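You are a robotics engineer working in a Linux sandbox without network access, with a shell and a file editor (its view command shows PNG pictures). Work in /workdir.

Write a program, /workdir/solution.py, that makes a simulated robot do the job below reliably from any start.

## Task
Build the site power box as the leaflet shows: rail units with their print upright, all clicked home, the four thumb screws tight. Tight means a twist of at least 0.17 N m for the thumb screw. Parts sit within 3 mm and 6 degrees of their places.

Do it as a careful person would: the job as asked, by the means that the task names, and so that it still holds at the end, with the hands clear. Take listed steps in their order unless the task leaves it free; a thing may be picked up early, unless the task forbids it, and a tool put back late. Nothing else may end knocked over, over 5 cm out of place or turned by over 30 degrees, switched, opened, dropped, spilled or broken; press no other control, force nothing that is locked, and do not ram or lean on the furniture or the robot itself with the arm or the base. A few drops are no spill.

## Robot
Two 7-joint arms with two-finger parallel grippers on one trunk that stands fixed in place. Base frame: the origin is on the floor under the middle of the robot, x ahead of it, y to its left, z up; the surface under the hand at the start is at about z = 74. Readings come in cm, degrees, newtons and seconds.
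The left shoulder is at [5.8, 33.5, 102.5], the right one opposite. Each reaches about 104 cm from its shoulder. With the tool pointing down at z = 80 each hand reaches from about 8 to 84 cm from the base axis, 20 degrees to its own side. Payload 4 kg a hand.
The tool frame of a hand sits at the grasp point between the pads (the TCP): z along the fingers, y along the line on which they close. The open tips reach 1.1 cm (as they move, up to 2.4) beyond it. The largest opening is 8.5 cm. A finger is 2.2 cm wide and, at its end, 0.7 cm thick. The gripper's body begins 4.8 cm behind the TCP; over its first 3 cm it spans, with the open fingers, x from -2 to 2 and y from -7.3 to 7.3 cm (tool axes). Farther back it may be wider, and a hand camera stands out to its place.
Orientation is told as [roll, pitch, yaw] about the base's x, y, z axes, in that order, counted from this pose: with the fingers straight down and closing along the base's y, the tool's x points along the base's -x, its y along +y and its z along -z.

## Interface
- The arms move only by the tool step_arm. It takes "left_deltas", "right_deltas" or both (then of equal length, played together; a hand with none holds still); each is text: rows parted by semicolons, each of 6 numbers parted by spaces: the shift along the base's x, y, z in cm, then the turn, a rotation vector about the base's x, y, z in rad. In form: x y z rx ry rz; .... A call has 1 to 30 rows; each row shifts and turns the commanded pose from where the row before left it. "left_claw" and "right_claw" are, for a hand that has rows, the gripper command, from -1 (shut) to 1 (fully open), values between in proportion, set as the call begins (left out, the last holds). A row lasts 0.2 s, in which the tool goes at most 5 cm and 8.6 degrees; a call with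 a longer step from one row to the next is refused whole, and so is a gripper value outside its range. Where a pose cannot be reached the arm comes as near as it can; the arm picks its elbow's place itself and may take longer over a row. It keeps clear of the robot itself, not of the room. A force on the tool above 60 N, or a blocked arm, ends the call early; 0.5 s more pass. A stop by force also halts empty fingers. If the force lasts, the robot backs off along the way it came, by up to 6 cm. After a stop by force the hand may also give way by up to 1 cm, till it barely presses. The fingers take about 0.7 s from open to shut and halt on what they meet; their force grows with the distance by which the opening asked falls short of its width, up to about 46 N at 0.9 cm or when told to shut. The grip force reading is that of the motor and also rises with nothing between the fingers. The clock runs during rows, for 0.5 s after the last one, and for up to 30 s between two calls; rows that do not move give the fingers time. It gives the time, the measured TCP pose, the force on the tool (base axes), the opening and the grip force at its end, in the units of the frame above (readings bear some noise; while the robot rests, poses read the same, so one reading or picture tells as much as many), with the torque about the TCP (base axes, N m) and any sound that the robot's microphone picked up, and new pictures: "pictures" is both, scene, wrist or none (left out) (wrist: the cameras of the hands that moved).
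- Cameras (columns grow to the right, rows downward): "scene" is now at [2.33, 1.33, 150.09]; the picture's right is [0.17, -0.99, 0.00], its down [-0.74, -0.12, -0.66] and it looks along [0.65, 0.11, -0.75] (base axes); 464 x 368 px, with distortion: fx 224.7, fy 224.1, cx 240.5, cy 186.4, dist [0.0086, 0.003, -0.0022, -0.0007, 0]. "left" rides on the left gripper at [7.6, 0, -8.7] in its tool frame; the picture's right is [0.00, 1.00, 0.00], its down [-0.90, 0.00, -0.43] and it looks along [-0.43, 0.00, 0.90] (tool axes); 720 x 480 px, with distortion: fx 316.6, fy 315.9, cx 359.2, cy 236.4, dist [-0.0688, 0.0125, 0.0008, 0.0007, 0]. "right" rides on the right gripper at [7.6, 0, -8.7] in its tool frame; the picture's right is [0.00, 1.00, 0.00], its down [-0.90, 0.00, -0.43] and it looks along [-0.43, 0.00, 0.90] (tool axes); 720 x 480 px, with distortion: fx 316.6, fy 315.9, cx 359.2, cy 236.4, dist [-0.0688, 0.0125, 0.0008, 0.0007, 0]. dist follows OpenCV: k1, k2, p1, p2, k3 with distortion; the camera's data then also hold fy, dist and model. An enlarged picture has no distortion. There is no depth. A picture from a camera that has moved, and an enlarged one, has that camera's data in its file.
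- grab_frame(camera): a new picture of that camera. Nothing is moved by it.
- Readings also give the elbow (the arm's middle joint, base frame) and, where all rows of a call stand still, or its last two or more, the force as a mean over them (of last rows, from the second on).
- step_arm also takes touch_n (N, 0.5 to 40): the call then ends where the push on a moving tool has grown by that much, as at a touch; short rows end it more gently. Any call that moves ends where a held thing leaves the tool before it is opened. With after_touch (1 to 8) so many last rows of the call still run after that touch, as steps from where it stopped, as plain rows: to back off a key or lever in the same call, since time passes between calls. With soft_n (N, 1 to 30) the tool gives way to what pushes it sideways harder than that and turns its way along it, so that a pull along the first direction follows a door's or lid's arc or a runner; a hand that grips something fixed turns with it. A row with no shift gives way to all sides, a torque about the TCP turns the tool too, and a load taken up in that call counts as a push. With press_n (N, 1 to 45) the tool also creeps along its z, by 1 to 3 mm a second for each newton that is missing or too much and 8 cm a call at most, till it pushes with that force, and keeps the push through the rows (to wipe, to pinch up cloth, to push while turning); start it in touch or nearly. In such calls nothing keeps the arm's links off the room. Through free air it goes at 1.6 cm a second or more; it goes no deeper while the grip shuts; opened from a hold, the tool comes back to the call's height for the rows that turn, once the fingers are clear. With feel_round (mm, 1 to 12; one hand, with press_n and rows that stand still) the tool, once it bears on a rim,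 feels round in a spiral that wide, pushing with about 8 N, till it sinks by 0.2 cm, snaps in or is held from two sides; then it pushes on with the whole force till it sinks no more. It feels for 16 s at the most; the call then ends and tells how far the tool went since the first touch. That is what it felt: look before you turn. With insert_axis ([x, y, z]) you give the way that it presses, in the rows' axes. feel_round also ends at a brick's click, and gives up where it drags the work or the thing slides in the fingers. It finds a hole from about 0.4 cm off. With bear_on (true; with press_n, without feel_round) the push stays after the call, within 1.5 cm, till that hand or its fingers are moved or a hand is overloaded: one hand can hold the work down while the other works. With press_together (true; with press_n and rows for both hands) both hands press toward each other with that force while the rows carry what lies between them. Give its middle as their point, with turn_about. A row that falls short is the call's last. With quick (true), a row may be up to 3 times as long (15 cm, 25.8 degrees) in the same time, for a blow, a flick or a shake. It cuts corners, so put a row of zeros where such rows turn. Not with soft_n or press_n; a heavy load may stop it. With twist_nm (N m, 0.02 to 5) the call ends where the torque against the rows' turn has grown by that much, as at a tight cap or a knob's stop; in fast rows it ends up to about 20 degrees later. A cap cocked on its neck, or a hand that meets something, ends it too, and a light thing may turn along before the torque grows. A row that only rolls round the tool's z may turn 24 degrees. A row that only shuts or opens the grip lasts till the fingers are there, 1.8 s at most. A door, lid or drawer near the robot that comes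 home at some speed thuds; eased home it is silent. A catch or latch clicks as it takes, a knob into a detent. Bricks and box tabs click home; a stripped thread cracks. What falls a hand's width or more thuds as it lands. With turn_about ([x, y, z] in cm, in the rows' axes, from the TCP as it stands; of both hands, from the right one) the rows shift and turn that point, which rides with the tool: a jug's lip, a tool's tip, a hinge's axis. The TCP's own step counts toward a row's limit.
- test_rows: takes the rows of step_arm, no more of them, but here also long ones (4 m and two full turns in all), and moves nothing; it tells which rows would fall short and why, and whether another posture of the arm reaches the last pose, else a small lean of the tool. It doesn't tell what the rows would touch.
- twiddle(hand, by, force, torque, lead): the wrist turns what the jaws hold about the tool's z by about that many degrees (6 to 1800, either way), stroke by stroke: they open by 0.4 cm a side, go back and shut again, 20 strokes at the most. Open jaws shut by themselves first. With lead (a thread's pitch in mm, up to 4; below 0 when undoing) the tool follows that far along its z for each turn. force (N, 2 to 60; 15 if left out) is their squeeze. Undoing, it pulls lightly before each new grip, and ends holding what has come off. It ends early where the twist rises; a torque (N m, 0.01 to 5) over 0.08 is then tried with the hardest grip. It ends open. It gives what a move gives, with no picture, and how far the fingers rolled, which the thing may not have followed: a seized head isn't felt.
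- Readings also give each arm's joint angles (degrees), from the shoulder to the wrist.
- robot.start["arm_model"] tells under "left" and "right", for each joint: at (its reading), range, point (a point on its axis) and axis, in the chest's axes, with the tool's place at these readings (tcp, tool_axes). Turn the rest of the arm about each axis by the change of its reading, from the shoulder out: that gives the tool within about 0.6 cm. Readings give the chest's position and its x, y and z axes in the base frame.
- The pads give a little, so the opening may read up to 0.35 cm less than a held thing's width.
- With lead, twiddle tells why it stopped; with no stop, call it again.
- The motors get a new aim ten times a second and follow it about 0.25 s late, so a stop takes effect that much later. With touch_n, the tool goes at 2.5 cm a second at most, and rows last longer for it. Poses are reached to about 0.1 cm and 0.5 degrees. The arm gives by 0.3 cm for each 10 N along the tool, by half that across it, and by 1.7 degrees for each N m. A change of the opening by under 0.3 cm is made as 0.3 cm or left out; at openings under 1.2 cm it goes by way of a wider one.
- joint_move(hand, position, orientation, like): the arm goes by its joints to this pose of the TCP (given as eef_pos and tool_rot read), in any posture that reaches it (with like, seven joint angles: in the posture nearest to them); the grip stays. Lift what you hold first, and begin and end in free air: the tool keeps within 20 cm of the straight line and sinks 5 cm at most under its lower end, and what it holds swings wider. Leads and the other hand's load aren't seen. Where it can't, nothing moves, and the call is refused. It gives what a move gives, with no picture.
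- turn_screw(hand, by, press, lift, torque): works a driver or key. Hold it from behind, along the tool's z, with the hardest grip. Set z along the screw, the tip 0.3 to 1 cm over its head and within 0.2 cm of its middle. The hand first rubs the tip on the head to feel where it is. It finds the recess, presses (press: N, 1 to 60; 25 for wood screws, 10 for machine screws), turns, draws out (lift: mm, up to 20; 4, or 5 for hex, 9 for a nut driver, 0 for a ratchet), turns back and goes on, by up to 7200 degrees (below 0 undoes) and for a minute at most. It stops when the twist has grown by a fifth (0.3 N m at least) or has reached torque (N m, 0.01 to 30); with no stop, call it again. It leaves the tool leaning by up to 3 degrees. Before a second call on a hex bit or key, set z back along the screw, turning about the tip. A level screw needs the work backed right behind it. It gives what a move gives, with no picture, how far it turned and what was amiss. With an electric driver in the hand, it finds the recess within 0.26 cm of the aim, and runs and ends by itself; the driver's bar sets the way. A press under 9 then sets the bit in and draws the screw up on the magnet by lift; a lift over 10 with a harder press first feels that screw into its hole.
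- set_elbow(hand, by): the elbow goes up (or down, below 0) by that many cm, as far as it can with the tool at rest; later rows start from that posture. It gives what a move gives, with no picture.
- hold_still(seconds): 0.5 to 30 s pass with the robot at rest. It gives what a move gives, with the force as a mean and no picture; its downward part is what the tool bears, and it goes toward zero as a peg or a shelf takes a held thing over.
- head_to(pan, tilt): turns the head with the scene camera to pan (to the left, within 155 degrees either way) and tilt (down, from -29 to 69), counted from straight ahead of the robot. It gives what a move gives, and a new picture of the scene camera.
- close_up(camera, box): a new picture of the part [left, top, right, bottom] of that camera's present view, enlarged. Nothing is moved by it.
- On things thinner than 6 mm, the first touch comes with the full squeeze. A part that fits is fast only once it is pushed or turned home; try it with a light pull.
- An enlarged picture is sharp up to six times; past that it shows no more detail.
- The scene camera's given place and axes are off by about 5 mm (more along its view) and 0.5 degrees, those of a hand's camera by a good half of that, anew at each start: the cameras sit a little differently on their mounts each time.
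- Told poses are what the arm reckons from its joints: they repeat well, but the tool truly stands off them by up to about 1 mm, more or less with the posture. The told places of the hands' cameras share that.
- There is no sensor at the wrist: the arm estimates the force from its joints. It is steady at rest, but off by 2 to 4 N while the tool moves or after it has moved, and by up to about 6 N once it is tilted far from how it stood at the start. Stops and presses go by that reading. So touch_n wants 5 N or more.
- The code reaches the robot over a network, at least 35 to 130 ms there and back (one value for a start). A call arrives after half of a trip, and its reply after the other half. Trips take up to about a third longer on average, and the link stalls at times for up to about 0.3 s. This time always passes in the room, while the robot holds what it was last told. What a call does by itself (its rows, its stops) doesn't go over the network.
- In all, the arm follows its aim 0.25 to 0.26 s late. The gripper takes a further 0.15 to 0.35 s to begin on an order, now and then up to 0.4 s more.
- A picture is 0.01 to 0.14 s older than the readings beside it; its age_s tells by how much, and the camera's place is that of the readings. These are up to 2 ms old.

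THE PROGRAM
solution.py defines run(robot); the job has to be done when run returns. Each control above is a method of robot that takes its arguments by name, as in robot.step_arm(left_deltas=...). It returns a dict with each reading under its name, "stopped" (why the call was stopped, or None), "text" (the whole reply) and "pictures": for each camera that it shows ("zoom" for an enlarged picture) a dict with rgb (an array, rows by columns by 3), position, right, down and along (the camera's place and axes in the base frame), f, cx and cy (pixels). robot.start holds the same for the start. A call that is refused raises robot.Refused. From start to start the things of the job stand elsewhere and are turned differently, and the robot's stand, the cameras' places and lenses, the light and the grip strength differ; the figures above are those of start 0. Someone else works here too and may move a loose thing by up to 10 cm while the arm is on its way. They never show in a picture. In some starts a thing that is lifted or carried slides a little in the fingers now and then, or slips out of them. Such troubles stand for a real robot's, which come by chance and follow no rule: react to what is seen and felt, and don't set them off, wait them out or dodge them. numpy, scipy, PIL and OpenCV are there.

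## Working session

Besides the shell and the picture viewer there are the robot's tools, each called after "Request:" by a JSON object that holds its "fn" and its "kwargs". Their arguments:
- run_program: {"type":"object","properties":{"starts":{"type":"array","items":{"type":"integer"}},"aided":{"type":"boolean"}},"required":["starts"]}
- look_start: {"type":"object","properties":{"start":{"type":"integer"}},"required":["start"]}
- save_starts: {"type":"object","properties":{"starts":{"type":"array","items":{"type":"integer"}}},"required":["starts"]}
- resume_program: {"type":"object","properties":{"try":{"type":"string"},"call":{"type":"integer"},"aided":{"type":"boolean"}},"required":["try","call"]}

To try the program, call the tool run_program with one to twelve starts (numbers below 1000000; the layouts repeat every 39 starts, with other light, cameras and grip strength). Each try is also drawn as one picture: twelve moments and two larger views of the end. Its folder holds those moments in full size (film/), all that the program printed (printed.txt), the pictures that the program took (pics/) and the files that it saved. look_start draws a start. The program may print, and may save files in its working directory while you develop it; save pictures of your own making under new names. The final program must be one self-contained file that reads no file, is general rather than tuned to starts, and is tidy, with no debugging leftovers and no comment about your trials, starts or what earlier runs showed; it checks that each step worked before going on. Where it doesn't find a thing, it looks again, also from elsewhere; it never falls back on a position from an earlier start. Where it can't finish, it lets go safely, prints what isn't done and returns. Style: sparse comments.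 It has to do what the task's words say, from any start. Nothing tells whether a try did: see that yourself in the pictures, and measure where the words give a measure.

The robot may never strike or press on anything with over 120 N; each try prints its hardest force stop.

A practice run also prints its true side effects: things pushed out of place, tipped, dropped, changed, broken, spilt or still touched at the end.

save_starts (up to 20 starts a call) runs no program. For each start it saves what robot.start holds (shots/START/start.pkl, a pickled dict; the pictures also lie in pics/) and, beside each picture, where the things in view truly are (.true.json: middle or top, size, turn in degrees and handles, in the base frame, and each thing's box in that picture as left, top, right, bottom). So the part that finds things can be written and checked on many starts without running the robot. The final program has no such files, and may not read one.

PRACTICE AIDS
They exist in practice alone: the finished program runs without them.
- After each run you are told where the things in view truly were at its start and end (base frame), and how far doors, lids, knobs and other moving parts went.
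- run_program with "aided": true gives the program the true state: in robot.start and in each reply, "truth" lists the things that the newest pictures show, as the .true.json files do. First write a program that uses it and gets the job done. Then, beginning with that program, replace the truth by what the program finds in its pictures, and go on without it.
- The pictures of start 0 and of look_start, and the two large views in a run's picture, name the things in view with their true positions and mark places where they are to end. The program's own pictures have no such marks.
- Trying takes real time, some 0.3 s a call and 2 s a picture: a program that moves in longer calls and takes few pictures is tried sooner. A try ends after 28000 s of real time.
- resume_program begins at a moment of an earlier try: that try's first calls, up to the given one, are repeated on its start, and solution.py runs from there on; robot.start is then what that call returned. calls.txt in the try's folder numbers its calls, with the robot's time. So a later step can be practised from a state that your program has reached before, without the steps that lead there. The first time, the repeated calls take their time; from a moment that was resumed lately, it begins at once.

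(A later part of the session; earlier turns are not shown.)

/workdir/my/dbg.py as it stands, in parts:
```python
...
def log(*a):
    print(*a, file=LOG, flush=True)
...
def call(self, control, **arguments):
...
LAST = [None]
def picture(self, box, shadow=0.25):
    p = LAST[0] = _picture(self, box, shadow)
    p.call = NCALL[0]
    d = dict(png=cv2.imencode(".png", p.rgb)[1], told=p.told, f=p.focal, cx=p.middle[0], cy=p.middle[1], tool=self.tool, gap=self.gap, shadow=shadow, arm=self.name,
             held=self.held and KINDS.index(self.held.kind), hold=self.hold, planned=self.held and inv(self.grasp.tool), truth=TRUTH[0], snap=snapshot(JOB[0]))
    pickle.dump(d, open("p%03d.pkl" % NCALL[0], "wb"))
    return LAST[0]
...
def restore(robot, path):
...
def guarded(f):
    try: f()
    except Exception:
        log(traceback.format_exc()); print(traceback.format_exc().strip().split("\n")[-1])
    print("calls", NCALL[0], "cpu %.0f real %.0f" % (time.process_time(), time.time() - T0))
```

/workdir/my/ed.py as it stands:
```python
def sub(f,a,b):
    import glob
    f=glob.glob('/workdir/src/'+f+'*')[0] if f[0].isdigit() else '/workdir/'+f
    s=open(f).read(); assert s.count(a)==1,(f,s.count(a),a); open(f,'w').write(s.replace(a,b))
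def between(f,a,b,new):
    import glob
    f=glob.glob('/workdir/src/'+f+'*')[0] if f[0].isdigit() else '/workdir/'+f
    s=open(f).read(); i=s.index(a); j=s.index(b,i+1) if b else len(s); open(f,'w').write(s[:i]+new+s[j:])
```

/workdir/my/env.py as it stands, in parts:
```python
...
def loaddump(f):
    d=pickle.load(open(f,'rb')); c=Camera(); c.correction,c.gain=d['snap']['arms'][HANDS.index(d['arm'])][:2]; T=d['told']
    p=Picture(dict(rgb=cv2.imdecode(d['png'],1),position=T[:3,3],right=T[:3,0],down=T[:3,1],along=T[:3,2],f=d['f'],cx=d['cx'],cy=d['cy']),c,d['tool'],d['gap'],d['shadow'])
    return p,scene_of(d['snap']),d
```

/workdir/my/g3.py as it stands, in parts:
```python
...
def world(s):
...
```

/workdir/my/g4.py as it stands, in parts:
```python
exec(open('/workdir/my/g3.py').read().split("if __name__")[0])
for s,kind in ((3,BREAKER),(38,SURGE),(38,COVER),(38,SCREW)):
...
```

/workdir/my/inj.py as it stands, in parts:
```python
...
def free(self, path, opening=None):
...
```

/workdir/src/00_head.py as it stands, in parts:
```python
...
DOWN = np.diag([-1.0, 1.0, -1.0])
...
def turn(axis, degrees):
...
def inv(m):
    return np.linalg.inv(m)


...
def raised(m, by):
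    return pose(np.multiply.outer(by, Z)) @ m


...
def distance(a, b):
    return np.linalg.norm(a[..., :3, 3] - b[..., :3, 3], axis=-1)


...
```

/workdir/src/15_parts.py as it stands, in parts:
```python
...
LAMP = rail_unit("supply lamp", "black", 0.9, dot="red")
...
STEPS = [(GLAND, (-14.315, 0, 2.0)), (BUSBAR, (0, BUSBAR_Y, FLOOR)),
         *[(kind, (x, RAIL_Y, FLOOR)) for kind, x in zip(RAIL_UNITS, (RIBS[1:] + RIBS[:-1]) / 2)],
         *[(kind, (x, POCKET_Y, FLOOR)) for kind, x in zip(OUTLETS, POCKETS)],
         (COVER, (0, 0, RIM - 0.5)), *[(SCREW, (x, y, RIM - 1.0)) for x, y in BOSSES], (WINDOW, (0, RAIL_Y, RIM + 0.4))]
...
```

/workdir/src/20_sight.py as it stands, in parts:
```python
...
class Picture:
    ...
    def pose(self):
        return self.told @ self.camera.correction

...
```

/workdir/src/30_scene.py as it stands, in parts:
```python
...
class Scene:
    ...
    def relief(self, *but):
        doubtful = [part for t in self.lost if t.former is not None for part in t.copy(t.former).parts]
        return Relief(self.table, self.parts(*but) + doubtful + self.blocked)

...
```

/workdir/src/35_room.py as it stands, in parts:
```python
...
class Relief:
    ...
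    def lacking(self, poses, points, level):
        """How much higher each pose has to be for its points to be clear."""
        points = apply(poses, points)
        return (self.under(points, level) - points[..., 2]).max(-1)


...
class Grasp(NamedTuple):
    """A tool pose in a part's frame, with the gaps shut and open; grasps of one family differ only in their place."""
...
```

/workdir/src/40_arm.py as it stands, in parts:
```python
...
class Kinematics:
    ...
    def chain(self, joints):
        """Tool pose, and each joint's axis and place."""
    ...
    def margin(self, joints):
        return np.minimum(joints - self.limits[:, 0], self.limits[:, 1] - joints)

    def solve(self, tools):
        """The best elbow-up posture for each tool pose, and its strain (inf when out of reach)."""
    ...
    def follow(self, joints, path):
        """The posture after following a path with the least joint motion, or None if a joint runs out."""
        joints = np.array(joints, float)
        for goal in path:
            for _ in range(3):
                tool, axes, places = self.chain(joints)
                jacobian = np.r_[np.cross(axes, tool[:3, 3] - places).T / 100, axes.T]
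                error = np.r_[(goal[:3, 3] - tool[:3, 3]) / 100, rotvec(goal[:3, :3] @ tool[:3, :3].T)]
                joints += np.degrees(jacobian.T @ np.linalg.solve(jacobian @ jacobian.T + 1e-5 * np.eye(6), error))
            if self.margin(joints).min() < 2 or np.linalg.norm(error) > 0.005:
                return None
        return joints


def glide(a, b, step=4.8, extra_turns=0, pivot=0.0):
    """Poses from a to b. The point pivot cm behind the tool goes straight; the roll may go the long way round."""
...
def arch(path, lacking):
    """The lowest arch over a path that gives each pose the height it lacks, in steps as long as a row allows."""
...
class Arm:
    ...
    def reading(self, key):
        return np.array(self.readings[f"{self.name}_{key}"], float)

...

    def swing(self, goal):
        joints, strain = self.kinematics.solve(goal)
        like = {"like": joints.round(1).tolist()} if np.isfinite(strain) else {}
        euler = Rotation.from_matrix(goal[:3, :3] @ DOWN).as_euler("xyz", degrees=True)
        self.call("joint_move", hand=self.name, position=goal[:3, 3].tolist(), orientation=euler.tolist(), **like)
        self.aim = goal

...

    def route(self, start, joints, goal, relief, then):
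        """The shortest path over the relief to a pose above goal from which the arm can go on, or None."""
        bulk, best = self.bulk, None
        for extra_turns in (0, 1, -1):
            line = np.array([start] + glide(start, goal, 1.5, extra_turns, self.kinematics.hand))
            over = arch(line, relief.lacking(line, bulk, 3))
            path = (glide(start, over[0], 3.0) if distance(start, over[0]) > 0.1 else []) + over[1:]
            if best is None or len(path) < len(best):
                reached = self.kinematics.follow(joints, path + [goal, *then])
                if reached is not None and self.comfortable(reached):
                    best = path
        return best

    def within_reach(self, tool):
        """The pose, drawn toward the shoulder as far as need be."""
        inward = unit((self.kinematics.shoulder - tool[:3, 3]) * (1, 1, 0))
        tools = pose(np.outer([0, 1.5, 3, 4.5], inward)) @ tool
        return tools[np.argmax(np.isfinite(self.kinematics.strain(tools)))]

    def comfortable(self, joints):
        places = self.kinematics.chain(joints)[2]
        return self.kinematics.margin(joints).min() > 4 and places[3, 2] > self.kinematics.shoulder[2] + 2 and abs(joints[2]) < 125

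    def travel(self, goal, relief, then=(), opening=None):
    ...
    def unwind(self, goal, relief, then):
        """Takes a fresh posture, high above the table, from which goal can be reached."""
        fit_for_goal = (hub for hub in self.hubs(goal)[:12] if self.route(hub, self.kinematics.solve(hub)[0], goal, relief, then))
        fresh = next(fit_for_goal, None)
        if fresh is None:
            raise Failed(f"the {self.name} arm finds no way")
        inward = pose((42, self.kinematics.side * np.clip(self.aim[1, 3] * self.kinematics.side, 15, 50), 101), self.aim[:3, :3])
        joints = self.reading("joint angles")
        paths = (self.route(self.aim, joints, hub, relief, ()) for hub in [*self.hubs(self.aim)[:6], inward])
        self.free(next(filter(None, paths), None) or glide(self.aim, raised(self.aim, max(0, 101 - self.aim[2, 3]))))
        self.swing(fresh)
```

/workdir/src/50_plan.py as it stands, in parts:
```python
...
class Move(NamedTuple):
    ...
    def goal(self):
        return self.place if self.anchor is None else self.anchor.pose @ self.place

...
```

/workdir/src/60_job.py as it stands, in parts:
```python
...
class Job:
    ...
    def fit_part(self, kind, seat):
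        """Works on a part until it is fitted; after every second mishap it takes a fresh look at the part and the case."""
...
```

```bash
cd /workdir; cat my/env.py; cat my/g3.py; cat my/gpar.sh; cat src/00_head.py; cat my/build.sh; cat my/e1.py my/inj.py
```

```text
import glob,json,pickle,time,os
from PIL import Image
exec(''.join(open(f).read() for f in sorted(glob.glob('/workdir/src/*.py'))))
def truth(s):
    T={}
    for f in glob.glob(f'/workdir/shots/{s%39}/pics/*.true.json'):
        d=json.load(open(f))
        for t in (d if isinstance(d,list) else d['things']): T[t['name'],tuple(t['centre'])]=t
    return list(T.values())
MOUNT=pose([7.6,0,-8.7],np.array([[0,1,0],[-.9026,0,-.4305],[-.4305,0,.9026]]).T)
def loadpic(f,cam,gap=8.5):
    d=json.load(open(f+'.json')); d['rgb']=np.array(Image.open(f+'.png').convert('RGB'))
    return Picture(d,cam,camera_pose(d)@inv(MOUNT),gap)
def overlay(p,things,others=[]):
    im=p.rgb.copy()
    for t in things:
        e=Edges(t,[q for o in things if o is not t for q in o.parts]+others,p,.2)
        if not e.count: continue
        near=(e.weights*np.exp(-(e.offsets/max(.06/e.pixel,1.3))**2/2)).max(1)
        for u,n,c in zip(p.project(e.points),near,e.crease): cv2.circle(im,tuple((u*16).round().astype(int)),12,(0,255,255) if c else (255,0,255) if n>.15 else (255,0,0) if n>.04 else (0,0,0),-1,cv2.LINE_AA,4)
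    return im
def show(ims,cols=2,f='/workdir/my/m.png',k=1):
    ims=[cv2.resize(i,(int(720*k),int(482*k)),interpolation=cv2.INTER_AREA) for i in ims]; ims+= [ims[0]*0]*(-len(ims)%cols)
    Image.fromarray(np.vstack([np.hstack(ims[i:i+cols]) for i in range(0,len(ims),cols)])).save(f)
def loadsurvey(run,n=6):
    z=sorted(glob.glob(f'/workdir/runs/{run}/pics/*_zoom.png'))[:2*n]; cams=[Camera(),Camera()]
    pics=[loadpic(f[:-4],cams[i//n]) for i,f in enumerate(z)]
    for i,c in enumerate(cams): c.balance(pics[n*i:n*i+n])
    return pics,cams
KINDS=[CASE,LEAFLET,STRIP]+[k for k,_ in STEPS]
def loadscene(f,cams=None):
    d=pickle.load(open(f,'rb')); S=Scene(d['table']); S.things=[]
    for k,p,o,h in d['things']:
        t=S.case if KINDS[k] is CASE else Thing(KINDS[k]); t.pose,t.oriented=p,o; S.things.append(t)
    S.case.seated=[(KINDS[k],p) for k,p in d['seated']]
    if cams:
        for c,a in zip(cams[::-1],d['arms']): c.correction,c.gain=a[:2]
    return S
def crop(p,t,others,r,sz=300,dots=True):
    c=p.project(t.centre); M=np.float32([[sz/2/r,0,sz/2-c[0]*sz/2/r],[0,sz/2/r,sz/2-c[1]*sz/2/r]]); im=cv2.warpAffine(p.rgb,M,(sz,sz),flags=cv2.INTER_CUBIC)
    e=Edges(t,others,p,.3)
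    if e.count and dots:
        near=(e.weights*np.exp(-(e.offsets/max(.1/e.pixel,1.3))**2/2)).max(1)
        for u,n,cr in zip(p.project(e.points)@M[:,:2].T+M[:,2],near,e.crease): cv2.circle(im,tuple((u*16).round().astype(int)),22,(0,255,255) if cr else (255,0,255) if n>.2 else (255,255,0) if n>.08 else (255,0,0),-1,cv2.LINE_AA,4)
    return im
def tile(ims,cols):
    ims=ims+[ims[0]*0]*(-len(ims)%cols); Image.fromarray(np.vstack([np.hstack(ims[i:i+cols]) for i in range(0,len(ims),cols)])).save('/workdir/my/m.png')
def scene_of(d):
    S=Scene(d['table']); S.things=[]
    for k,p,o,h in d['things']:
        t=S.case if KINDS[k] is CASE else Thing(KINDS[k]); t.pose,t.oriented=p,o; S.things.append(t)
    S.case.seated=[(KINDS[k],p) for k,p in d['seated']]
    for t,e in zip(S.things,d.get('extra',[])): t.astray,t.last,t.former=e
    return S
def loaddump(f):
    d=pickle.load(open(f,'rb')); c=Camera(); c.correction,c.gain=d['snap']['arms'][HANDS.index(d['arm'])][:2]; T=d['told']
    p=Picture(dict(rgb=cv2.imdecode(d['png'],1),position=T[:3,3],right=T[:3,0],down=T[:3,1],along=T[:3,2],f=d['f'],cx=d['cx'],cy=d['cy']),c,d['tool'],d['gap'],d['shadow'])
    return p,scene_of(d['snap']),d
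import sys
exec(open('/workdir/my/env.py').read())
NAMES={'power box case':CASE,'power box cover':COVER,'copper busbar':BUSBAR,'cable gland':GLAND,'yellow site outlet':YELLOW_OUTLET,'blue site outlet':BLUE_OUTLET,**{k.name:k for k in RAIL_UNITS}}
class Rob: pass
def world(s):
    r=Rob(); r.start=pickle.load(open(f'/workdir/shots/{s}/start.pkl','rb')); rd=dict(r.start); arms=[Arm(r,h,rd) for h in HANDS]
    S=Scene(table_middle(r.start['pictures']['scene']))
    if os.path.exists(f'/workdir/my/lab{s}.pkl'):
        for t,(n,p) in zip(S.things,pickle.load(open(f'/workdir/my/lab{s}.pkl','rb'))):
            if t.kind in (LEAFLET,STRIP,SCREW,WINDOW): t.pose=p
    else:
        S.things[1].pose=pose([S.table[0]+12,S.table[1],74],turn('z',-90)); S.things[2].pose=pose([S.table[0]-23,S.table[1]-2,74],turn('z',90))
    for d in truth(s):
        k=NAMES[d['name']]; t=next((t for t in S.lost if t.kind is k),None)
        if t: t.pose=pose(np.array(d['centre'])*(1,1,0),turn('z',d['yaw']+180*(d['tilt']>0 and k in OUTLETS)))@k.rests[int(d['tilt']>0)]; t.oriented=True
    return S,arms
def sim(S,arms,s,limit=16):
    out=[]; t0=time.time(); n=0
    for kind,place in STEPS:
        seat=pose(place); o=kind.name[:4]+':'; worst=0
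        for tries in range(6):
            things=[t for t in S.known if t.kind is kind]
            if not things: break
            try: m=next_move(S,arms,things,raised(seat,.6*(kind is SCREW)))
            except Failed as e: o+='FAIL%s'%things[0].centre.round(); S.things.remove(things[0]); worst=99; break
            n+=1; worst=max(worst,m.cost,20*(m.thing.kind is not kind))
            o+='%s%s%.0f/%.0f%s(%.0f)'%('*'*(m.thing.kind is not kind),m.arm.name[0],tilt(m.tool),tilt(m.goal@m.grasp.tool),'W'*int(m.grasp.width>7)+'L'*int(not upright(m.goal)),m.cost)
            m.arm.aim=raised(m.goal@m.grasp.tool,8); m.thing.pose=m.goal; m.thing.handled+=1
            if m.anchor is S.case: S.things.remove(m.thing); break
        else: o+='LOOP'; worst=99
        if kind is SCREW:
            try: a,st=best_stroke(S,arms,None,seat); o+='t%.0f'%tilt(st[0])
            except Failed: o+='NOSTROKE'; worst=99
        S.case.seated.append((kind,seat))
        if worst>limit: out.append(o)
    print(s,S.case.pose[:2,3].round(),'n',n,'t%.0f'%(time.time()-t0),' '.join(out),flush=True)
if __name__=='__main__':
  for s in map(int,sys.argv[1:]): sim(*world(s),s,20)
export OMP_NUM_THREADS=1 OPENBLAS_NUM_THREADS=1; cd /workdir
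(python my/g3.py $1 > /tmp/a.txt 2>&1 & python my/g3.py $2 > /tmp/b.txt 2>&1; wait); cat /tmp/a.txt /tmp/b.txt
"""Builds the site power box. Lengths are in cm, angles in degrees, poses are 4x4 matrices."""
import copy
import itertools
from contextlib import contextmanager, suppress
from functools import cached_property, lru_cache
from typing import NamedTuple

import cv2
import numpy as np
from scipy.ndimage import gaussian_filter1d
from scipy.spatial import ConvexHull
from scipy.spatial.transform import Rotation

X, Y, Z = np.eye(3)
DOWN = np.diag([-1.0, 1.0, -1.0])
TABLE_Z = 74.0
TABLE_HALF = np.array([35.0, 65.0])
HANDS = ("left", "right")
WIDEST = 8.52


class Failed(Exception):
    """A step did not work; the caller may look again and retry."""


# ---------------------------------------------------------------- poses

def turn(axis, degrees):
    a = np.radians(np.asarray(degrees, float))
    i, j = {"x": (1, 2), "y": (2, 0), "z": (0, 1)}[axis]
    m = np.zeros(a.shape + (3, 3))
    m[..., 3 - i - j, 3 - i - j] = 1
    m[..., i, i] = m[..., j, j] = np.cos(a)
    m[..., j, i] = np.sin(a)
    m[..., i, j] = -np.sin(a)
    return m


def pose(position=(0, 0, 0), rotation=np.eye(3)):
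    position, rotation = np.asarray(position, float), np.asarray(rotation, float)
    m = np.zeros(np.broadcast_shapes(position.shape[:-1], rotation.shape[:-2]) + (4, 4))
    m[..., :3, :3], m[..., :3, 3], m[..., 3, 3] = rotation, position, 1
    return m


def yawed(degrees):
    return pose(rotation=turn("z", degrees))


def inv(m):
    return np.linalg.inv(m)


def apply(m, points):
    offset = m[..., None, :3, 3] if m.ndim > 2 else m[:3, 3]
    return np.asarray(points, float) @ np.swapaxes(m[..., :3, :3], -1, -2) + offset


def raised(m, by):
    return pose(np.multiply.outer(by, Z)) @ m


def backed(m, by):
    return m @ pose(np.multiply.outer(by, -Z))


def unit(v):
    return v / (np.linalg.norm(v, axis=-1, keepdims=True) + 1e-12)


def rotvec(rotation):
    return Rotation.from_matrix(rotation).as_rotvec()


def spin(vector):
    return Rotation.from_rotvec(vector).as_matrix()


def twist(six):
    return pose(six[:3], spin(six[3:]))


def aligning(a, b):
    """The least turn that takes direction a to direction b."""
    axis = np.cross(a, b)
    if np.linalg.norm(axis) < 1e-6 and a @ b < 0:
        return spin(np.pi * unit(np.cross(a, X if abs(a[0]) < 0.9 else Y)))
    return spin(unit(axis) * np.arctan2(np.linalg.norm(axis), a @ b))


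def angle(a, b):
    trace = np.sum(a[..., :3, :3] * b[..., :3, :3], axis=(-1, -2))
    return np.degrees(np.arccos(np.clip((trace - 1) / 2, -1, 1)))


def distance(a, b):
    return np.linalg.norm(a[..., :3, 3] - b[..., :3, 3], axis=-1)


def heading(m):
    return np.degrees(np.arctan2(m[..., 1, 0], m[..., 0, 0]))


def grid(*axes):
    return np.stack(np.meshgrid(*axes, indexing="ij"), -1).reshape(-1, len(axes))


def spaced(low, high, step):
    return np.linspace(low, high, int(np.ceil((high - low) / step - 1e-6)) + 1)


cd /workdir; cat src/*.py "$@" > solution.py; python -c "import ast;ast.parse(open('solution.py').read())"
_run = run
def run(robot):
    guarded(lambda: _run(robot))
    job = JOB[0]
    def f():
        c = job.scene.case
        if c.pose is not None:
            p = job.overlook(c.centre, 30); draw(p, job.scene.known, 'end.jpg'); cv2.imwrite('end_raw.jpg', p.rgb[..., ::-1])
        job.park(job.active)
    guarded(f)
RNG, DROPPED, SEATING = np.random.default_rng(int(time.time() * 1000) % 100000), set(), [False]
_free, _seat = Arm.free, Job.seat
def seat(self, move):
    step = len(self.scene.case.seated)
    SEATING[0] = step not in DROPPED and move.thing.kind is not BUSBAR and RNG.random() < (0.9 if move.thing.kind in (COVER, WINDOW) else 0.55)
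    DROPPED.add(step)
    try: return _seat(self, move)
    finally: SEATING[0] = False
def free(self, path, opening=None):
    if SEATING[0] and self.held and len(path) > 3:
        case = JOB[0].scene.case
        local = apply(inv(case.pose), np.array([apply(at @ self.hold, self.held.kind.shape.centre) for at in path]))
        over = np.flatnonzero((np.abs(local[:, 0]) < 17) & (np.abs(local[:, 1]) < 12))
        if len(over):
            SEATING[0] = False
            k = max(1, RNG.choice(over) - 1) if RNG.random() < .7 else len(path)
            log("NOTE INJECT %d/%d" % (k, len(path)))
            self.run(path[:k]); self.run((path[k:] + path[-1:] * 4)[:4], opening=min(WIDEST, self.gap + 1.5))
            self.line(raised(self.aim, 6)); self.grip(0.0)
            raise Failed("injected drop")
    return _free(self, path, opening)
Arm.free, Job.seat = free, seat
```

```bash
cd /workdir; cat > /tmp/k.py <<'E'
import sys; sys.argv=['x']
exec(open('/workdir/my/g3.py').read().replace("__name__=='__main__'","False"))
np.set_printoptions(suppress=True,linewidth=200,precision=0)
S,arms=world(2); a=arms[1]; K=a.kinematics
p,S,d=loaddump('runs/019_start41/p153.pkl'); goal=d['tool']
p,S0,d=loaddump('runs/019_start41/p146.pkl'); st=raised(d['tool'],-6.4)
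j=K.solve(st)[0]; print(j,K.solve(goal))
for extra in (0,1,-1):
    line=np.array([st]+glide(st,goal,1.5,extra,K.hand)); over=arch(line,S.relief().lacking(line,a.bulk,3)); print(extra,len(over))
    q=j
    for g in over:
        q=K.follow(q,[g])
        if q is None: print('x'); break
        if extra==0: print(q)
    print(q)
E
python /tmp/k.py
```

```text
[31. 54. -0. 60. -0. 66. 61.] (array([ -29.,   42.,   -0.,  113., -113.,   29.,  -34.]), array(0.))
0 15
[31. 54.  0. 60. -0. 66. 61.]
[28. 50. -1. 68.  2. 59. 69.]
[25. 46. -2. 76.  4. 51. 77.]
[21. 44. -4. 83.  7. 44. 85.]
[16. 41. -5. 89.  9. 38. 93.]
[ 12.  39.  -7.  94.  12.  31. 101.]
[  6.  38.  -9.  99.  15.  25. 109.]
[  0.  37. -11. 103.  18.  19. 117.]
[ -6.  36. -13. 107.  22.  13. 124.]
[-13.  37. -16. 109.  26.   7. 132.]
[-19.  37. -18. 112.  32.   2. 138.]
[-26.  38. -19. 113.  38.  -3. 145.]
[-32.  40. -20. 114.  44.  -8. 150.]
[-38.  41. -21. 114.  51. -13. 156.]
[-43.  43. -20. 113.  58. -18. 161.]
[-43.  43. -20. 113.  58. -18. 161.]
1 36
[ -38.   42.  -13.  113. -118.   22.  -26.]
-1 61
x
None
```

```bash
cd /workdir; grep -c " joint " runs/01[89]_*/log.txt; grep -h " joint " runs/01[89]_*/log.txt | cut -c1-220 | head -30; grep -h "FAILED" runs/01[89]_*/log.txt | cut -c1-90 | sort | uniq -c | sort -rn
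```

```text
runs/018_start40/log.txt:1
runs/018_start44/log.txt:4
runs/018_start47/log.txt:19
runs/018_start48/log.txt:1
runs/018_start50/log.txt:10
runs/018_start52/log.txt:0
runs/018_start53/log.txt:11
runs/018_start55/log.txt:2
runs/019_start41/log.txt:3
runs/019_start45/log.txt:11
runs/019_start51/log.txt:18
runs/019_start54/log.txt:5
#172 360s joint position=[42.0, -50.0, 101.0] orientation=[-0.0, 60.0, -124.08] like=[-61.8, 31.4, -0.0, 102.8, -50.2, 86.6, 140.6] | [ 41.96 -49.98 100.96] t60 F[-0. -2. -1.] g8.51  
#303 630s joint position=[42.0, -50.0, 101.0] orientation=[0.0, 25.0, 180.0] like=[-36.6, 1.6, -0.0, 117.9, -22.1, 42.1, 50.7] | [ 42.04 -49.97 100.94] t25 F[ 1. -0. -3.] g8.46  
#322 656s joint position=[42.0, 5.0, 101.0] orientation=[0.0, -15.0, -90.05] like=[29.0, 16.7, 0.0, 95.6, -15.0, 61.2, -112.5] | [ 42.     5.02 100.93] t15 F[ 0. -0. -0.] g8.50  
#465 939s joint position=[42.0, -5.0, 101.0] orientation=[0.0, 0.0, -150.19] like=[37.9, 21.9, 0.0, 85.9, -0.0, 72.2, -8.1] | [ 42.05  -5.   101.02] t0 F[ 0. -2. -2.] g2.15  
#480 978s joint position=[42.0, 5.0, 101.0] orientation=[-0.0, 60.0, 89.67] like=[1.9, 23.3, 0.0, 118.3, -71.4, 66.0, 137.3] | [ 42.02   5.07 101.  ] t60 F[-1. -1.  2.] g2.15  
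#205 350s joint position=[42.0, 50.0, 101.0] orientation=[0.0, 25.0, 180.0] like=[-36.6, 1.6, 0.0, 117.9, -22.1, 42.1, 50.7] | [ 41.99  50.05 100.99] t25 F[0. 1. 2.] g8.53  
#261 436s joint position=[42.0, 20.0, 101.0] orientation=[0.0, 0.0, -150.02] like=[19.8, 12.4, 0.0, 99.3, -0.0, 68.3, -49.8] | [ 41.98  20.01 100.99] t0 F[0. 0. 1.] g8.53  
#279 464s joint position=[42.0, 20.0, 101.0] orientation=[0.0, 25.0, 180.0] like=[29.5, -1.4, -0.0, 120.9, 18.9, 39.9, -41.9] | [ 42.02  19.97 100.97] t25 F[-0.  1.  0.] g8.53  
#315 518s joint position=[42.0, 20.0, 101.0] orientation=[0.0, 25.0, 180.0] like=[29.5, -1.4, -0.0, 120.9, 18.9, 39.9, -41.9] | [ 42.    19.98 101.02] t25 F[-0.  2.  1.] g8.53  
#353 575s joint position=[42.0, 20.0, 101.0] orientation=[0.0, 25.0, 180.0] like=[29.5, -1.4, -0.0, 120.9, 18.9, 39.9, -41.9] | [ 41.97  20.05 100.97] t25 F[-0.  4.  2.] g8.53  
#497 841s joint position=[42.0, -35.0, 101.0] orientation=[0.0, 0.0, -171.65] like=[-3.2, 9.6, 0.0, 102.9, -0.0, 67.5, 11.5] | [ 42.05 -34.98 100.99] t0 F[ 0. -0. -4.] g8.47  
#541 937s joint position=[42.0, -5.0, 101.0] orientation=[-0.0, 45.0, -89.82] like=[9.6, 16.9, -0.0, 112.3, -55.8, 57.5, 115.0] | [ 42.    -4.99 101.02] t45 F[-0.  2. -5.] g4.52  
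#704 1256s joint position=[42.0, 5.0, 101.0] orientation=[0.0, 0.0, 170.05] like=[37.9, 21.9, -0.0, 85.9, 0.0, 72.3, -27.9] | [ 41.98   4.93 100.99] t0 F[-1.  3. -0.] g8.53  
#813 1487s joint position=[42.0, 20.0, 101.0] orientation=[0.0, 60.0, 60.55] like=[-26.2, 39.2, -23.2, 90.8, -32.9, 90.8, 133.7] | [ 41.99  19.98 100.97] t60 F[-4.  2.  1.] g2.18  
#910 1659s joint position=[42.0, 50.0, 101.0] orientation=[0.0, 25.0, 180.0] like=[-36.6, 1.6, 0.0, 117.9, -22.1, 42.1, 50.7] | [ 42.02  49.98 101.  ] t25 F[-1.  3.  1.] g8.53  
#936 1706s joint position=[42.0, 20.0, 101.0] orientation=[0.0, 25.0, 180.0] like=[29.5, -1.4, -0.0, 120.9, 18.9, 39.9, -41.9] | [ 41.98  19.99 100.93] t25 F[-0.  3.  1.] g8.53  
#988 1792s joint position=[42.0, 50.0, 101.0] orientation=[0.0, 25.0, 180.0] like=[-36.6, 1.6, 0.0, 117.9, -22.1, 42.1, 50.7] | [ 41.99  50.05 101.  ] t25 F[-1.  3.  2.] g8.53  
#1008 1826s joint position=[42.0, 50.0, 101.0] orientation=[0.0, 25.0, 180.0] like=[-36.6, 1.6, 0.0, 117.9, -22.1, 42.1, 50.7] | [ 42.01  50.02 100.98] t25 F[-1.  3.  2.] g8.53  
#1066 1921s joint position=[42.0, 50.0, 101.0] orientation=[0.0, 25.0, 180.0] like=[-36.6, 1.6, 0.0, 117.9, -22.1, 42.1, 50.7] | [ 42.01  50.01 101.01] t25 F[-0.  4.  1.] g8.53  
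#1092 1967s joint position=[42.0, 20.0, 101.0] orientation=[0.0, 25.0, 180.0] like=[29.5, -1.4, -0.0, 120.9, 18.9, 39.9, -41.9] | [ 42.02  20.04 100.99] t25 F[-1.  3.  2.] g8.53  
#1144 2054s joint position=[42.0, 50.0, 101.0] orientation=[0.0, 25.0, 180.0] like=[-36.6, 1.6, 0.0, 117.9, -22.1, 42.1, 50.7] | [ 42.02  49.96 101.02] t25 F[-2.  2.  1.] g8.53  
#1166 2094s joint position=[42.0, 50.0, 101.0] orientation=[0.0, 25.0, 180.0] like=[-36.6, 1.6, 0.0, 117.9, -22.1, 42.1, 50.7] | [ 42.04  50.02 100.96] t25 F[-1.  4.  2.] g8.53  
#1238 2215s joint position=[42.0, 50.0, 101.0] orientation=[0.0, 25.0, 180.0] like=[-36.6, 1.6, 0.0, 117.9, -22.1, 42.1, 50.7] | [ 42.01  50.02 101.05] t25 F[-1.  3.  2.] g8.53  
#1298 2318s joint position=[42.0, 50.0, 101.0] orientation=[0.0, 25.0, 180.0] like=[-36.6, 1.6, 0.0, 117.9, -22.1, 42.1, 50.7] | [ 41.96  50.06 100.96] t25 F[-0.  4.  2.] g8.53  
#256 505s joint position=[42.0, 20.0, 101.0] orientation=[-0.0, 45.0, 70.55] like=[-10.0, 25.3, -0.0, 98.9, -38.3, 83.7, 133.5] | [ 41.99  20.   100.97] t45 F[ 1.  2. -2.] g5.61  
#115 265s joint position=[42.0, -20.0, 101.0] orientation=[0.0, -30.0, -18.77] like=[40.1, 1.8, 0.0, 120.4, 35.7, 47.1, 98.8] | [ 42.01 -20.07 100.99] t30 F[ 1. -2.  1.] g8.48  
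#177 387s joint position=[42.0, -50.0, 101.0] orientation=[-0.0, 60.0, 60.04] like=[21.7, 38.8, 23.5, 91.9, 35.4, 87.6, -132.0] | [ 42.03 -50.03 100.96] t60 F[ 3.  1. -1.] g4.48  
#290 605s joint position=[42.0, -35.0, 101.0] orientation=[0.0, 30.0, -79.69] like=[-24.0, 20.0, 0.0, 96.9, -24.7, 81.9, 131.9] | [ 42.02 -34.96 100.99] t30 F[ 1. -0. -0.] g8.52  
#587 1176s joint position=[42.0, 50.0, 101.0] orientation=[0.0, 25.0, 180.0] like=[-36.5, 1.6, 0.0, 118.0, -22.1, 42.0, 50.6] | [ 42.01  50.02 100.97] t25 F[ 1. -0.  1.] g8.52  
#719 1454s joint position=[42.0, 50.0, 101.0] orientation=[0.0, 25.0, 180.0] like=[-36.5, 1.6, 0.0, 118.0, -22.1, 42.0, 50.6] | [ 42.    50.08 101.01] t25 F[ 0. -1.  0.] g8.52  
     24 FAILED the main switch could not be made out
     24 FAILED no way to take the thumb screw
     24 FAILED injected drop
     22 FAILED the case is not to be seen
     11 FAILED the fingers met something at the earth leakage trip
     10 FAILED the fingers did not close on the thumb screw
      8 FAILED the fingers met something at the supply lamp
      8 FAILED joint_move was refused: it found no way there; nothing moved
      7 FAILED the fingers met something at the surge arrester
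      5 FAILED the fingers met something at the circuit breaker
      5 FAILED the fingers did not close on the earth leakage trip
      4 FAILED the fingers met something at the main switch
      3 FAILED the fingers did not close on the cable gland
      3 FAILED no way to take the cable gland
      2 FAILED the thumb screw could not be made out
      2 FAILED the right arm was interrupted: stopped in row 18 (right hand): the held thing left 
      1 FAILED the thumb screw does not go into its place
      1 FAILED the right arm was interrupted: stopped in row 8 (right hand): the held thing left t
      1 FAILED the right arm was interrupted: stopped in row 2 (right hand): the held thing left t
      1 FAILED the right arm was interrupted: stopped in row 12 (right hand): the held thing left 
      1 FAILED the left arm was interrupted: stopped in row 9 (left hand): the held thing left the
      1 FAILED the left arm was interrupted: stopped in row 5 (left hand): the held thing left the
      1 FAILED the left arm was interrupted: stopped in row 24 (left hand): the held thing left th
      1 FAILED the fingers met something at the neutral block
      1 FAILED the fingers did not close on the main switch
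      1 FAILED the case has moved
      1 FAILED the blue outlet does not go into its place
      1 FAILED something is under the circuit breaker
      1 FAILED something is under the blue outlet
```

```bash
cd /workdir
cat > /tmp/e.py <<'E'
from ed import *
sub('40','''        """The posture after following a path with the least joint motion, or None if a joint runs out."""
        joints = np.array(joints, float)
''','''        """The posture after following a path with the least joint motion, or None if a joint runs out or the wrist folds over."""
        joints, straightest = np.array(joints, float), 6 if joints[5] > 6 else -np.inf
''')
sub('40','''.min() < 2 or np.linalg.norm(error) > 0.005:''','''.min() < 2 or joints[5] < straightest or np.linalg.norm(error) > 0.005:''')
between('40','    def swing(self, goal):','    def picture(','''    def swing(self, goal, relief):
        """Takes the best posture for goal by the joints or, if that is refused, by rows through the poses on their way."""
        joints = self.kinematics.solve(goal)[0]
        euler = Rotation.from_matrix(goal[:3, :3] @ DOWN).as_euler("xyz", degrees=True)
        try:
            self.call("joint_move", hand=self.name, position=goal[:3, 3].tolist(), orientation=euler.tolist(), like=joints.round(1).tolist())
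            self.aim = goal
        except Failed:
            way = [self.kinematics.chain(passed)[0] for passed in np.linspace(self.reading("joint angles"), joints, 40)]
            self.free(self.over([self.aim] + way[1:], relief))

''')
between('40','    def route(','    def within_reach','''    def over(self, line, relief):
        """The rows' poses for a line of poses, lifted where the relief is in the way."""
        path = arch(line, relief.lacking(np.array(line), self.bulk, 3))
        return (glide(line[0], path[0], 3.0) if distance(line[0], path[0]) > 0.1 else []) + path[1:]

    def route(self, start, joints, goal, relief, then):
        """The shortest path over the relief to a pose above goal from which the arm can go on, or None."""
        paths = [self.over([start] + glide(start, goal, 1.5, extra_turns, self.kinematics.hand), relief) for extra_turns in (0, 1, -1)]
        for path in sorted(paths, key=len):
            reached = self.kinematics.follow(joints, path + [goal, *then])
            if reached is not None and self.comfortable(reached):
                return path

''')
sub('40','''        places = self.kinematics.chain(joints)[2]
        return self.kinematics.margin(joints).min() > 4 and places[3, 2] > self.kinematics.shoulder[2] + 2 and abs(joints[2]) < 125
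''','''        elbow_up = self.kinematics.chain(joints)[2][3, 2] > self.kinematics.shoulder[2] + 2
        return self.kinematics.margin(joints).min() > 4 and elbow_up and abs(joints[2]) < 125 and joints[5] > 6
''')
sub('40','self.swing(fresh)','self.swing(fresh, relief)')
E
PYTHONPATH=/workdir/my python /tmp/e.py; grep -n "swing(" src/*.py; cat my/ed.py
cat > my/e4.py <<'E'
def run(robot):
    def f():
        job = restore(robot, '/workdir/runs/019_start41/s201.pkl')
        _travel = Arm.travel
        def travel(self, *a, **k):
            log("NOTE travel", self.reading("joint angles")); _travel(self, *a, **k); log("NOTE  ->", self.reading("joint angles"))
        Arm.travel = travel
        job.fit_part(LAMP, pose(STEPS[5][1]))
    guarded(f)
E
bash my/build.sh my/dbg.py my/e4.py
```

```text
src/40_arm.py:169:    def swing(self, goal, relief):
src/40_arm.py:254:        self.swing(fresh, relief)
def sub(f,a,b):
    import glob
    f=glob.glob('/workdir/src/'+f+'*')[0] if f[0].isdigit() else '/workdir/'+f
    s=open(f).read(); assert s.count(a)==1,(f,s.count(a),a); open(f,'w').write(s.replace(a,b))
def between(f,a,b,new):
    import glob
    f=glob.glob('/workdir/src/'+f+'*')[0] if f[0].isdigit() else '/workdir/'+f
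    s=open(f).read(); i=s.index(a); j=s.index(b,i+1) if b else len(s); open(f,'w').write(s[:i]+new+s[j:])
```

Request:
{"fn": "resume_program", "kwargs": {"try": "019_start41", "call": 201}}

```text
start 41: the program ran to its end; ended at 486 s after 15 calls; force stops 0; side effects: none; picture: runs/021_start41/film.png
truly, at the start (base frame, cm): power box case middle [55.9, -3.2, 76.7], turned -89.0 degrees; copper busbar middle [33.4, -30.4, 75.4], turned 92.0 degrees; cable gland middle [33.4, 3.8, 75.7], turned 146.0 degrees; power box cover middle [65.2, 34.9, 76.2], turned -161.0 degrees; main switch middle [57.8, -53.6, 75.8], turned -80.0 degrees; earth leakage trip middle [73.9, -32.1, 75.8], turned -97.0 degrees; surge arrester middle [67.7, -39.3, 77.0], turned -103.0 degrees; supply lamp middle [69.5, -48.4, 74.9], turned -170.0 degrees; circuit breaker middle [37.3, -54.0, 74.9], turned -20.0 degrees; circuit breaker middle [61.0, -24.5, 74.9], turned 97.0 degrees; circuit breaker middle [52.4, -30.3, 74.9], turned 45.0 degrees; neutral block middle [55.2, -40.4, 77.0], turned -69.0 degrees; earth block middle [46.9, -50.6, 74.9], turned -176.0 degrees; yellow site outlet middle [41.5, -21.4, 76.6], turned -20.0 degrees; blue site outlet middle [35.0, -11.1, 76.6], turned -65.0 degrees; blue site outlet middle [39.9, -37.8, 76.6], turned -85.0 degrees
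truly, at the end (base frame, cm): power box case middle [55.9, -3.2, 76.7], turned -89.0 degrees; copper busbar middle [55.2, -3.2, 76.0], turned 91.0 degrees; cable gland middle [55.6, 11.0, 77.7], turned 91.0 degrees; power box cover middle [65.2, 34.9, 76.2], turned -161.0 degrees; main switch middle [59.9, 6.6, 78.0], turned -89.0 degrees; earth leakage trip middle [60.0, 2.6, 78.0], turned -89.0 degrees; surge arrester middle [60.0, -0.5, 77.6], turned -89.0 degrees; supply lamp middle [60.1, -2.7, 77.6], turned -89.0 degrees; circuit breaker middle [61.0, -24.5, 74.9], turned 97.0 degrees; circuit breaker middle [52.4, -30.3, 74.9], turned 45.0 degrees; neutral block middle [55.2, -40.4, 77.0], turned -69.0 degrees; earth block middle [46.5, -50.9, 74.9], turned -171.0 degrees; yellow site outlet middle [41.5, -21.4, 76.6], turned -20.0 degrees; blue site outlet middle [35.0, -11.1, 76.6], turned -65.0 degrees; blue site outlet middle [39.9, -37.8, 76.6], turned -85.0 degrees; breaker window middle [40.0, 34.5, 75.2], turned 84.0 degrees
calls 216 cpu 7 real 42
```

```bash
cd /workdir; cut -c1-250 runs/021_start41/log.txt | head -60
```

```text
== supply lamp at call 201 cpu 1 real 0
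NOTE travel [ 11.5  43.2   1.4 110.9 -97.2 -41.1  37.5]
#202 453s step_ Rdeltas=4 | [ 59.38 -43.81 100.85] t45 F[ 2. -2.  1.] g5.59  
  joints [   6.4   24.2   -6.   101.7 -120.1  -54.    72.6] like [-25.3, 14.4, -0.0, 96.6, 0.0, 69.0, -33.4] [ 42. -50. 101.] [  0.   0. 121.]
#203 461s joint position=[42.0, -50.0, 101.0] orientation=[0.0, 0.0, 121.33] like=[-25.3, 14.4, -0.0, 96.6, 0.0, 69.0, -33.4] | [ 42.05 -49.98 100.97] t0 F[ 2. -1.  0.] g5.59  
#204 463s step_ Rdeltas=6 Rclaw=1.0 | [ 60.17 -45.41  88.82] t0 F[-0. -2.  0.] g8.48  
NOTE  -> [-13.1  41.    0.2  76.5  -0.4  62.4 -45.1]
  look v205 odd [] circui 0.78 d0.05o ; neutra 0.94 d0.10o ; earth  0.97 d0.06 ; supply 0.79 d0.12o 
TAKE supply lamp right cost 1.1 w4.5 tilt 0/0 [ 60.32 -45.52  74.  ] t0 h122  -> seat
NOTE travel [-13.1  41.    0.2  76.5  -0.4  62.4 -45.1]
#206 466s step_ Rdeltas=2 Rclaw=0.31 | [ 60.36 -45.47  84.1 ] t0 F[ 1. -0.  1.] g5.59  
NOTE  -> [-12.5  44.8   0.7  78.5  -0.2  57.  -45.3]
#207 468s step_ Rdeltas=2 touch_n=12 | [ 60.27 -45.43  80.72] t0 F[ 3. -1.  2.] g5.59  
#208 470s step_ Rdeltas=1 Rclaw=-1.0 | [ 60.22 -45.41  80.8 ] t0 F[ 3. -1.  1.] g4.47  
#209 470s step_ Rdeltas=2 | [ 60.24 -45.38  82.35] t0 F[ 1. -1. -2.] g4.47  
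NOTE travel [-12.8  45.8   0.6  80.3  -0.8  53.8 -44.7]
#210 476s step_ Rdeltas=22 | [59.85 -2.8  89.47] t0 F[ 0. -3. -1.] g4.47  
NOTE  -> [ 15.2  53.5 -34.1  57.6  27.2  75.9  46.7]
  look v211 odd [] case 0.84 d0.07o ; screw  0.92 d0.16o 
  hold 0.98 [-0.17  0.01  0.04] [-0.   0.6  0.1] 
#212 477s step_ Rdeltas=1 | [60.08 -2.66 89.5 ] t1 F[-0. -2. -0.] g4.47  
#213 482s step_ Rdeltas=5 touch_n=10 | [60.03 -2.68 81.53] t1 F[-2. -1.  2.] g4.47 STOP  5 : touch 
  proud 0.10
#214 484s step_ Rdeltas=5 touch_n=40 | [60.06 -2.72 81.38] t1 F[-1. -1.  3.] g4.47 STOP  4 : touch heard: snap
#215 485s step_ Rdeltas=1 Rclaw=0.31 | [60.03 -2.67 81.33] t1 F[ 0. -0.  1.] g5.59  
#216 486s step_ Rdeltas=2 | [60.07 -2.69 83.88] t1 F[-0. -0. -1.] g5.59  
```

```bash
cd /workdir; cat > my/e4.py <<'E'
def run(robot):
    def f():
        job = restore(robot, '/workdir/runs/019_start41/s201.pkl')
        arm = job.arms[1]; arm.aim = arm.tool
        thing = next(t for t in job.scene.known if t.kind is LAMP)
        job.scene.things.remove(thing)
        arm.held, arm.hold = thing, inv(pose(6.8 * Z, turn("z", 180) @ DOWN))
        arm.grasp = Grasp(inv(arm.hold), 4.5, 5.6, 0, 0); arm.opening = 0
        log("NOTE", arm.reading("joint angles"))
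        arm.swing(pose((42, -5, 101), turn("z", -89) @ DOWN), job.scene.relief())
        log("NOTE", arm.reading("joint angles"))
        arm.travel(pose((60, -3, 90), turn("z", -89) @ DOWN), job.scene.relief())
        log("NOTE", arm.reading("joint angles"))
    guarded(f)
E
bash my/build.sh my/dbg.py my/e4.py
```

```text
(no output)
```

Request:
{"fn": "resume_program", "kwargs": {"try": "019_start41", "call": 208}}

```text
start 41: the program ran to its end; ended at 470 s after 5 calls; force stops 0; side effects: power lamp is still touched; picture: runs/022_start41/film.png
truly, at the start (base frame, cm): power box case middle [55.9, -3.2, 76.7], turned -89.0 degrees; copper busbar middle [33.4, -30.4, 75.4], turned 92.0 degrees; cable gland middle [33.4, 3.8, 75.7], turned 146.0 degrees; power box cover middle [65.2, 34.9, 76.2], turned -161.0 degrees; main switch middle [57.8, -53.6, 75.8], turned -80.0 degrees; earth leakage trip middle [73.9, -32.1, 75.8], turned -97.0 degrees; surge arrester middle [67.7, -39.3, 77.0], turned -103.0 degrees; supply lamp middle [69.5, -48.4, 74.9], turned -170.0 degrees; circuit breaker middle [37.3, -54.0, 74.9], turned -20.0 degrees; circuit breaker middle [61.0, -24.5, 74.9], turned 97.0 degrees; circuit breaker middle [52.4, -30.3, 74.9], turned 45.0 degrees; neutral block middle [55.2, -40.4, 77.0], turned -69.0 degrees; earth block middle [46.9, -50.6, 74.9], turned -176.0 degrees; yellow site outlet middle [41.5, -21.4, 76.6], turned -20.0 degrees; blue site outlet middle [35.0, -11.1, 76.6], turned -65.0 degrees; blue site outlet middle [39.9, -37.8, 76.6], turned -85.0 degrees
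truly, at the end (base frame, cm): power box case middle [55.9, -3.2, 76.7], turned -89.0 degrees; copper busbar middle [55.2, -3.2, 76.0], turned 91.0 degrees; cable gland middle [55.6, 11.0, 77.7], turned 91.0 degrees; power box cover middle [65.2, 34.9, 76.2], turned -161.0 degrees; main switch middle [59.9, 6.6, 78.0], turned -89.0 degrees; earth leakage trip middle [60.0, 2.6, 78.0], turned -89.0 degrees; surge arrester middle [60.0, -0.5, 77.6], turned -89.0 degrees; supply lamp middle [46.3, 35.0, 107.5], turned -53.0 degrees; circuit breaker middle [61.0, -24.5, 74.9], turned 97.0 degrees; circuit breaker middle [52.4, -30.3, 74.9], turned 45.0 degrees; neutral block middle [55.2, -40.4, 77.0], turned -69.0 degrees; earth block middle [46.5, -50.9, 74.9], turned -171.0 degrees; yellow site outlet middle [41.5, -21.4, 76.6], turned -20.0 degrees; blue site outlet middle [35.0, -11.1, 76.6], turned -65.0 degrees; blue site outlet middle [39.9, -37.8, 76.6], turned -85.0 degrees; breaker window middle [40.0, 34.5, 75.2], turned 84.0 degrees
<run_path>.Failed: the right arm finds no way
calls 204 cpu 1 real 24
```

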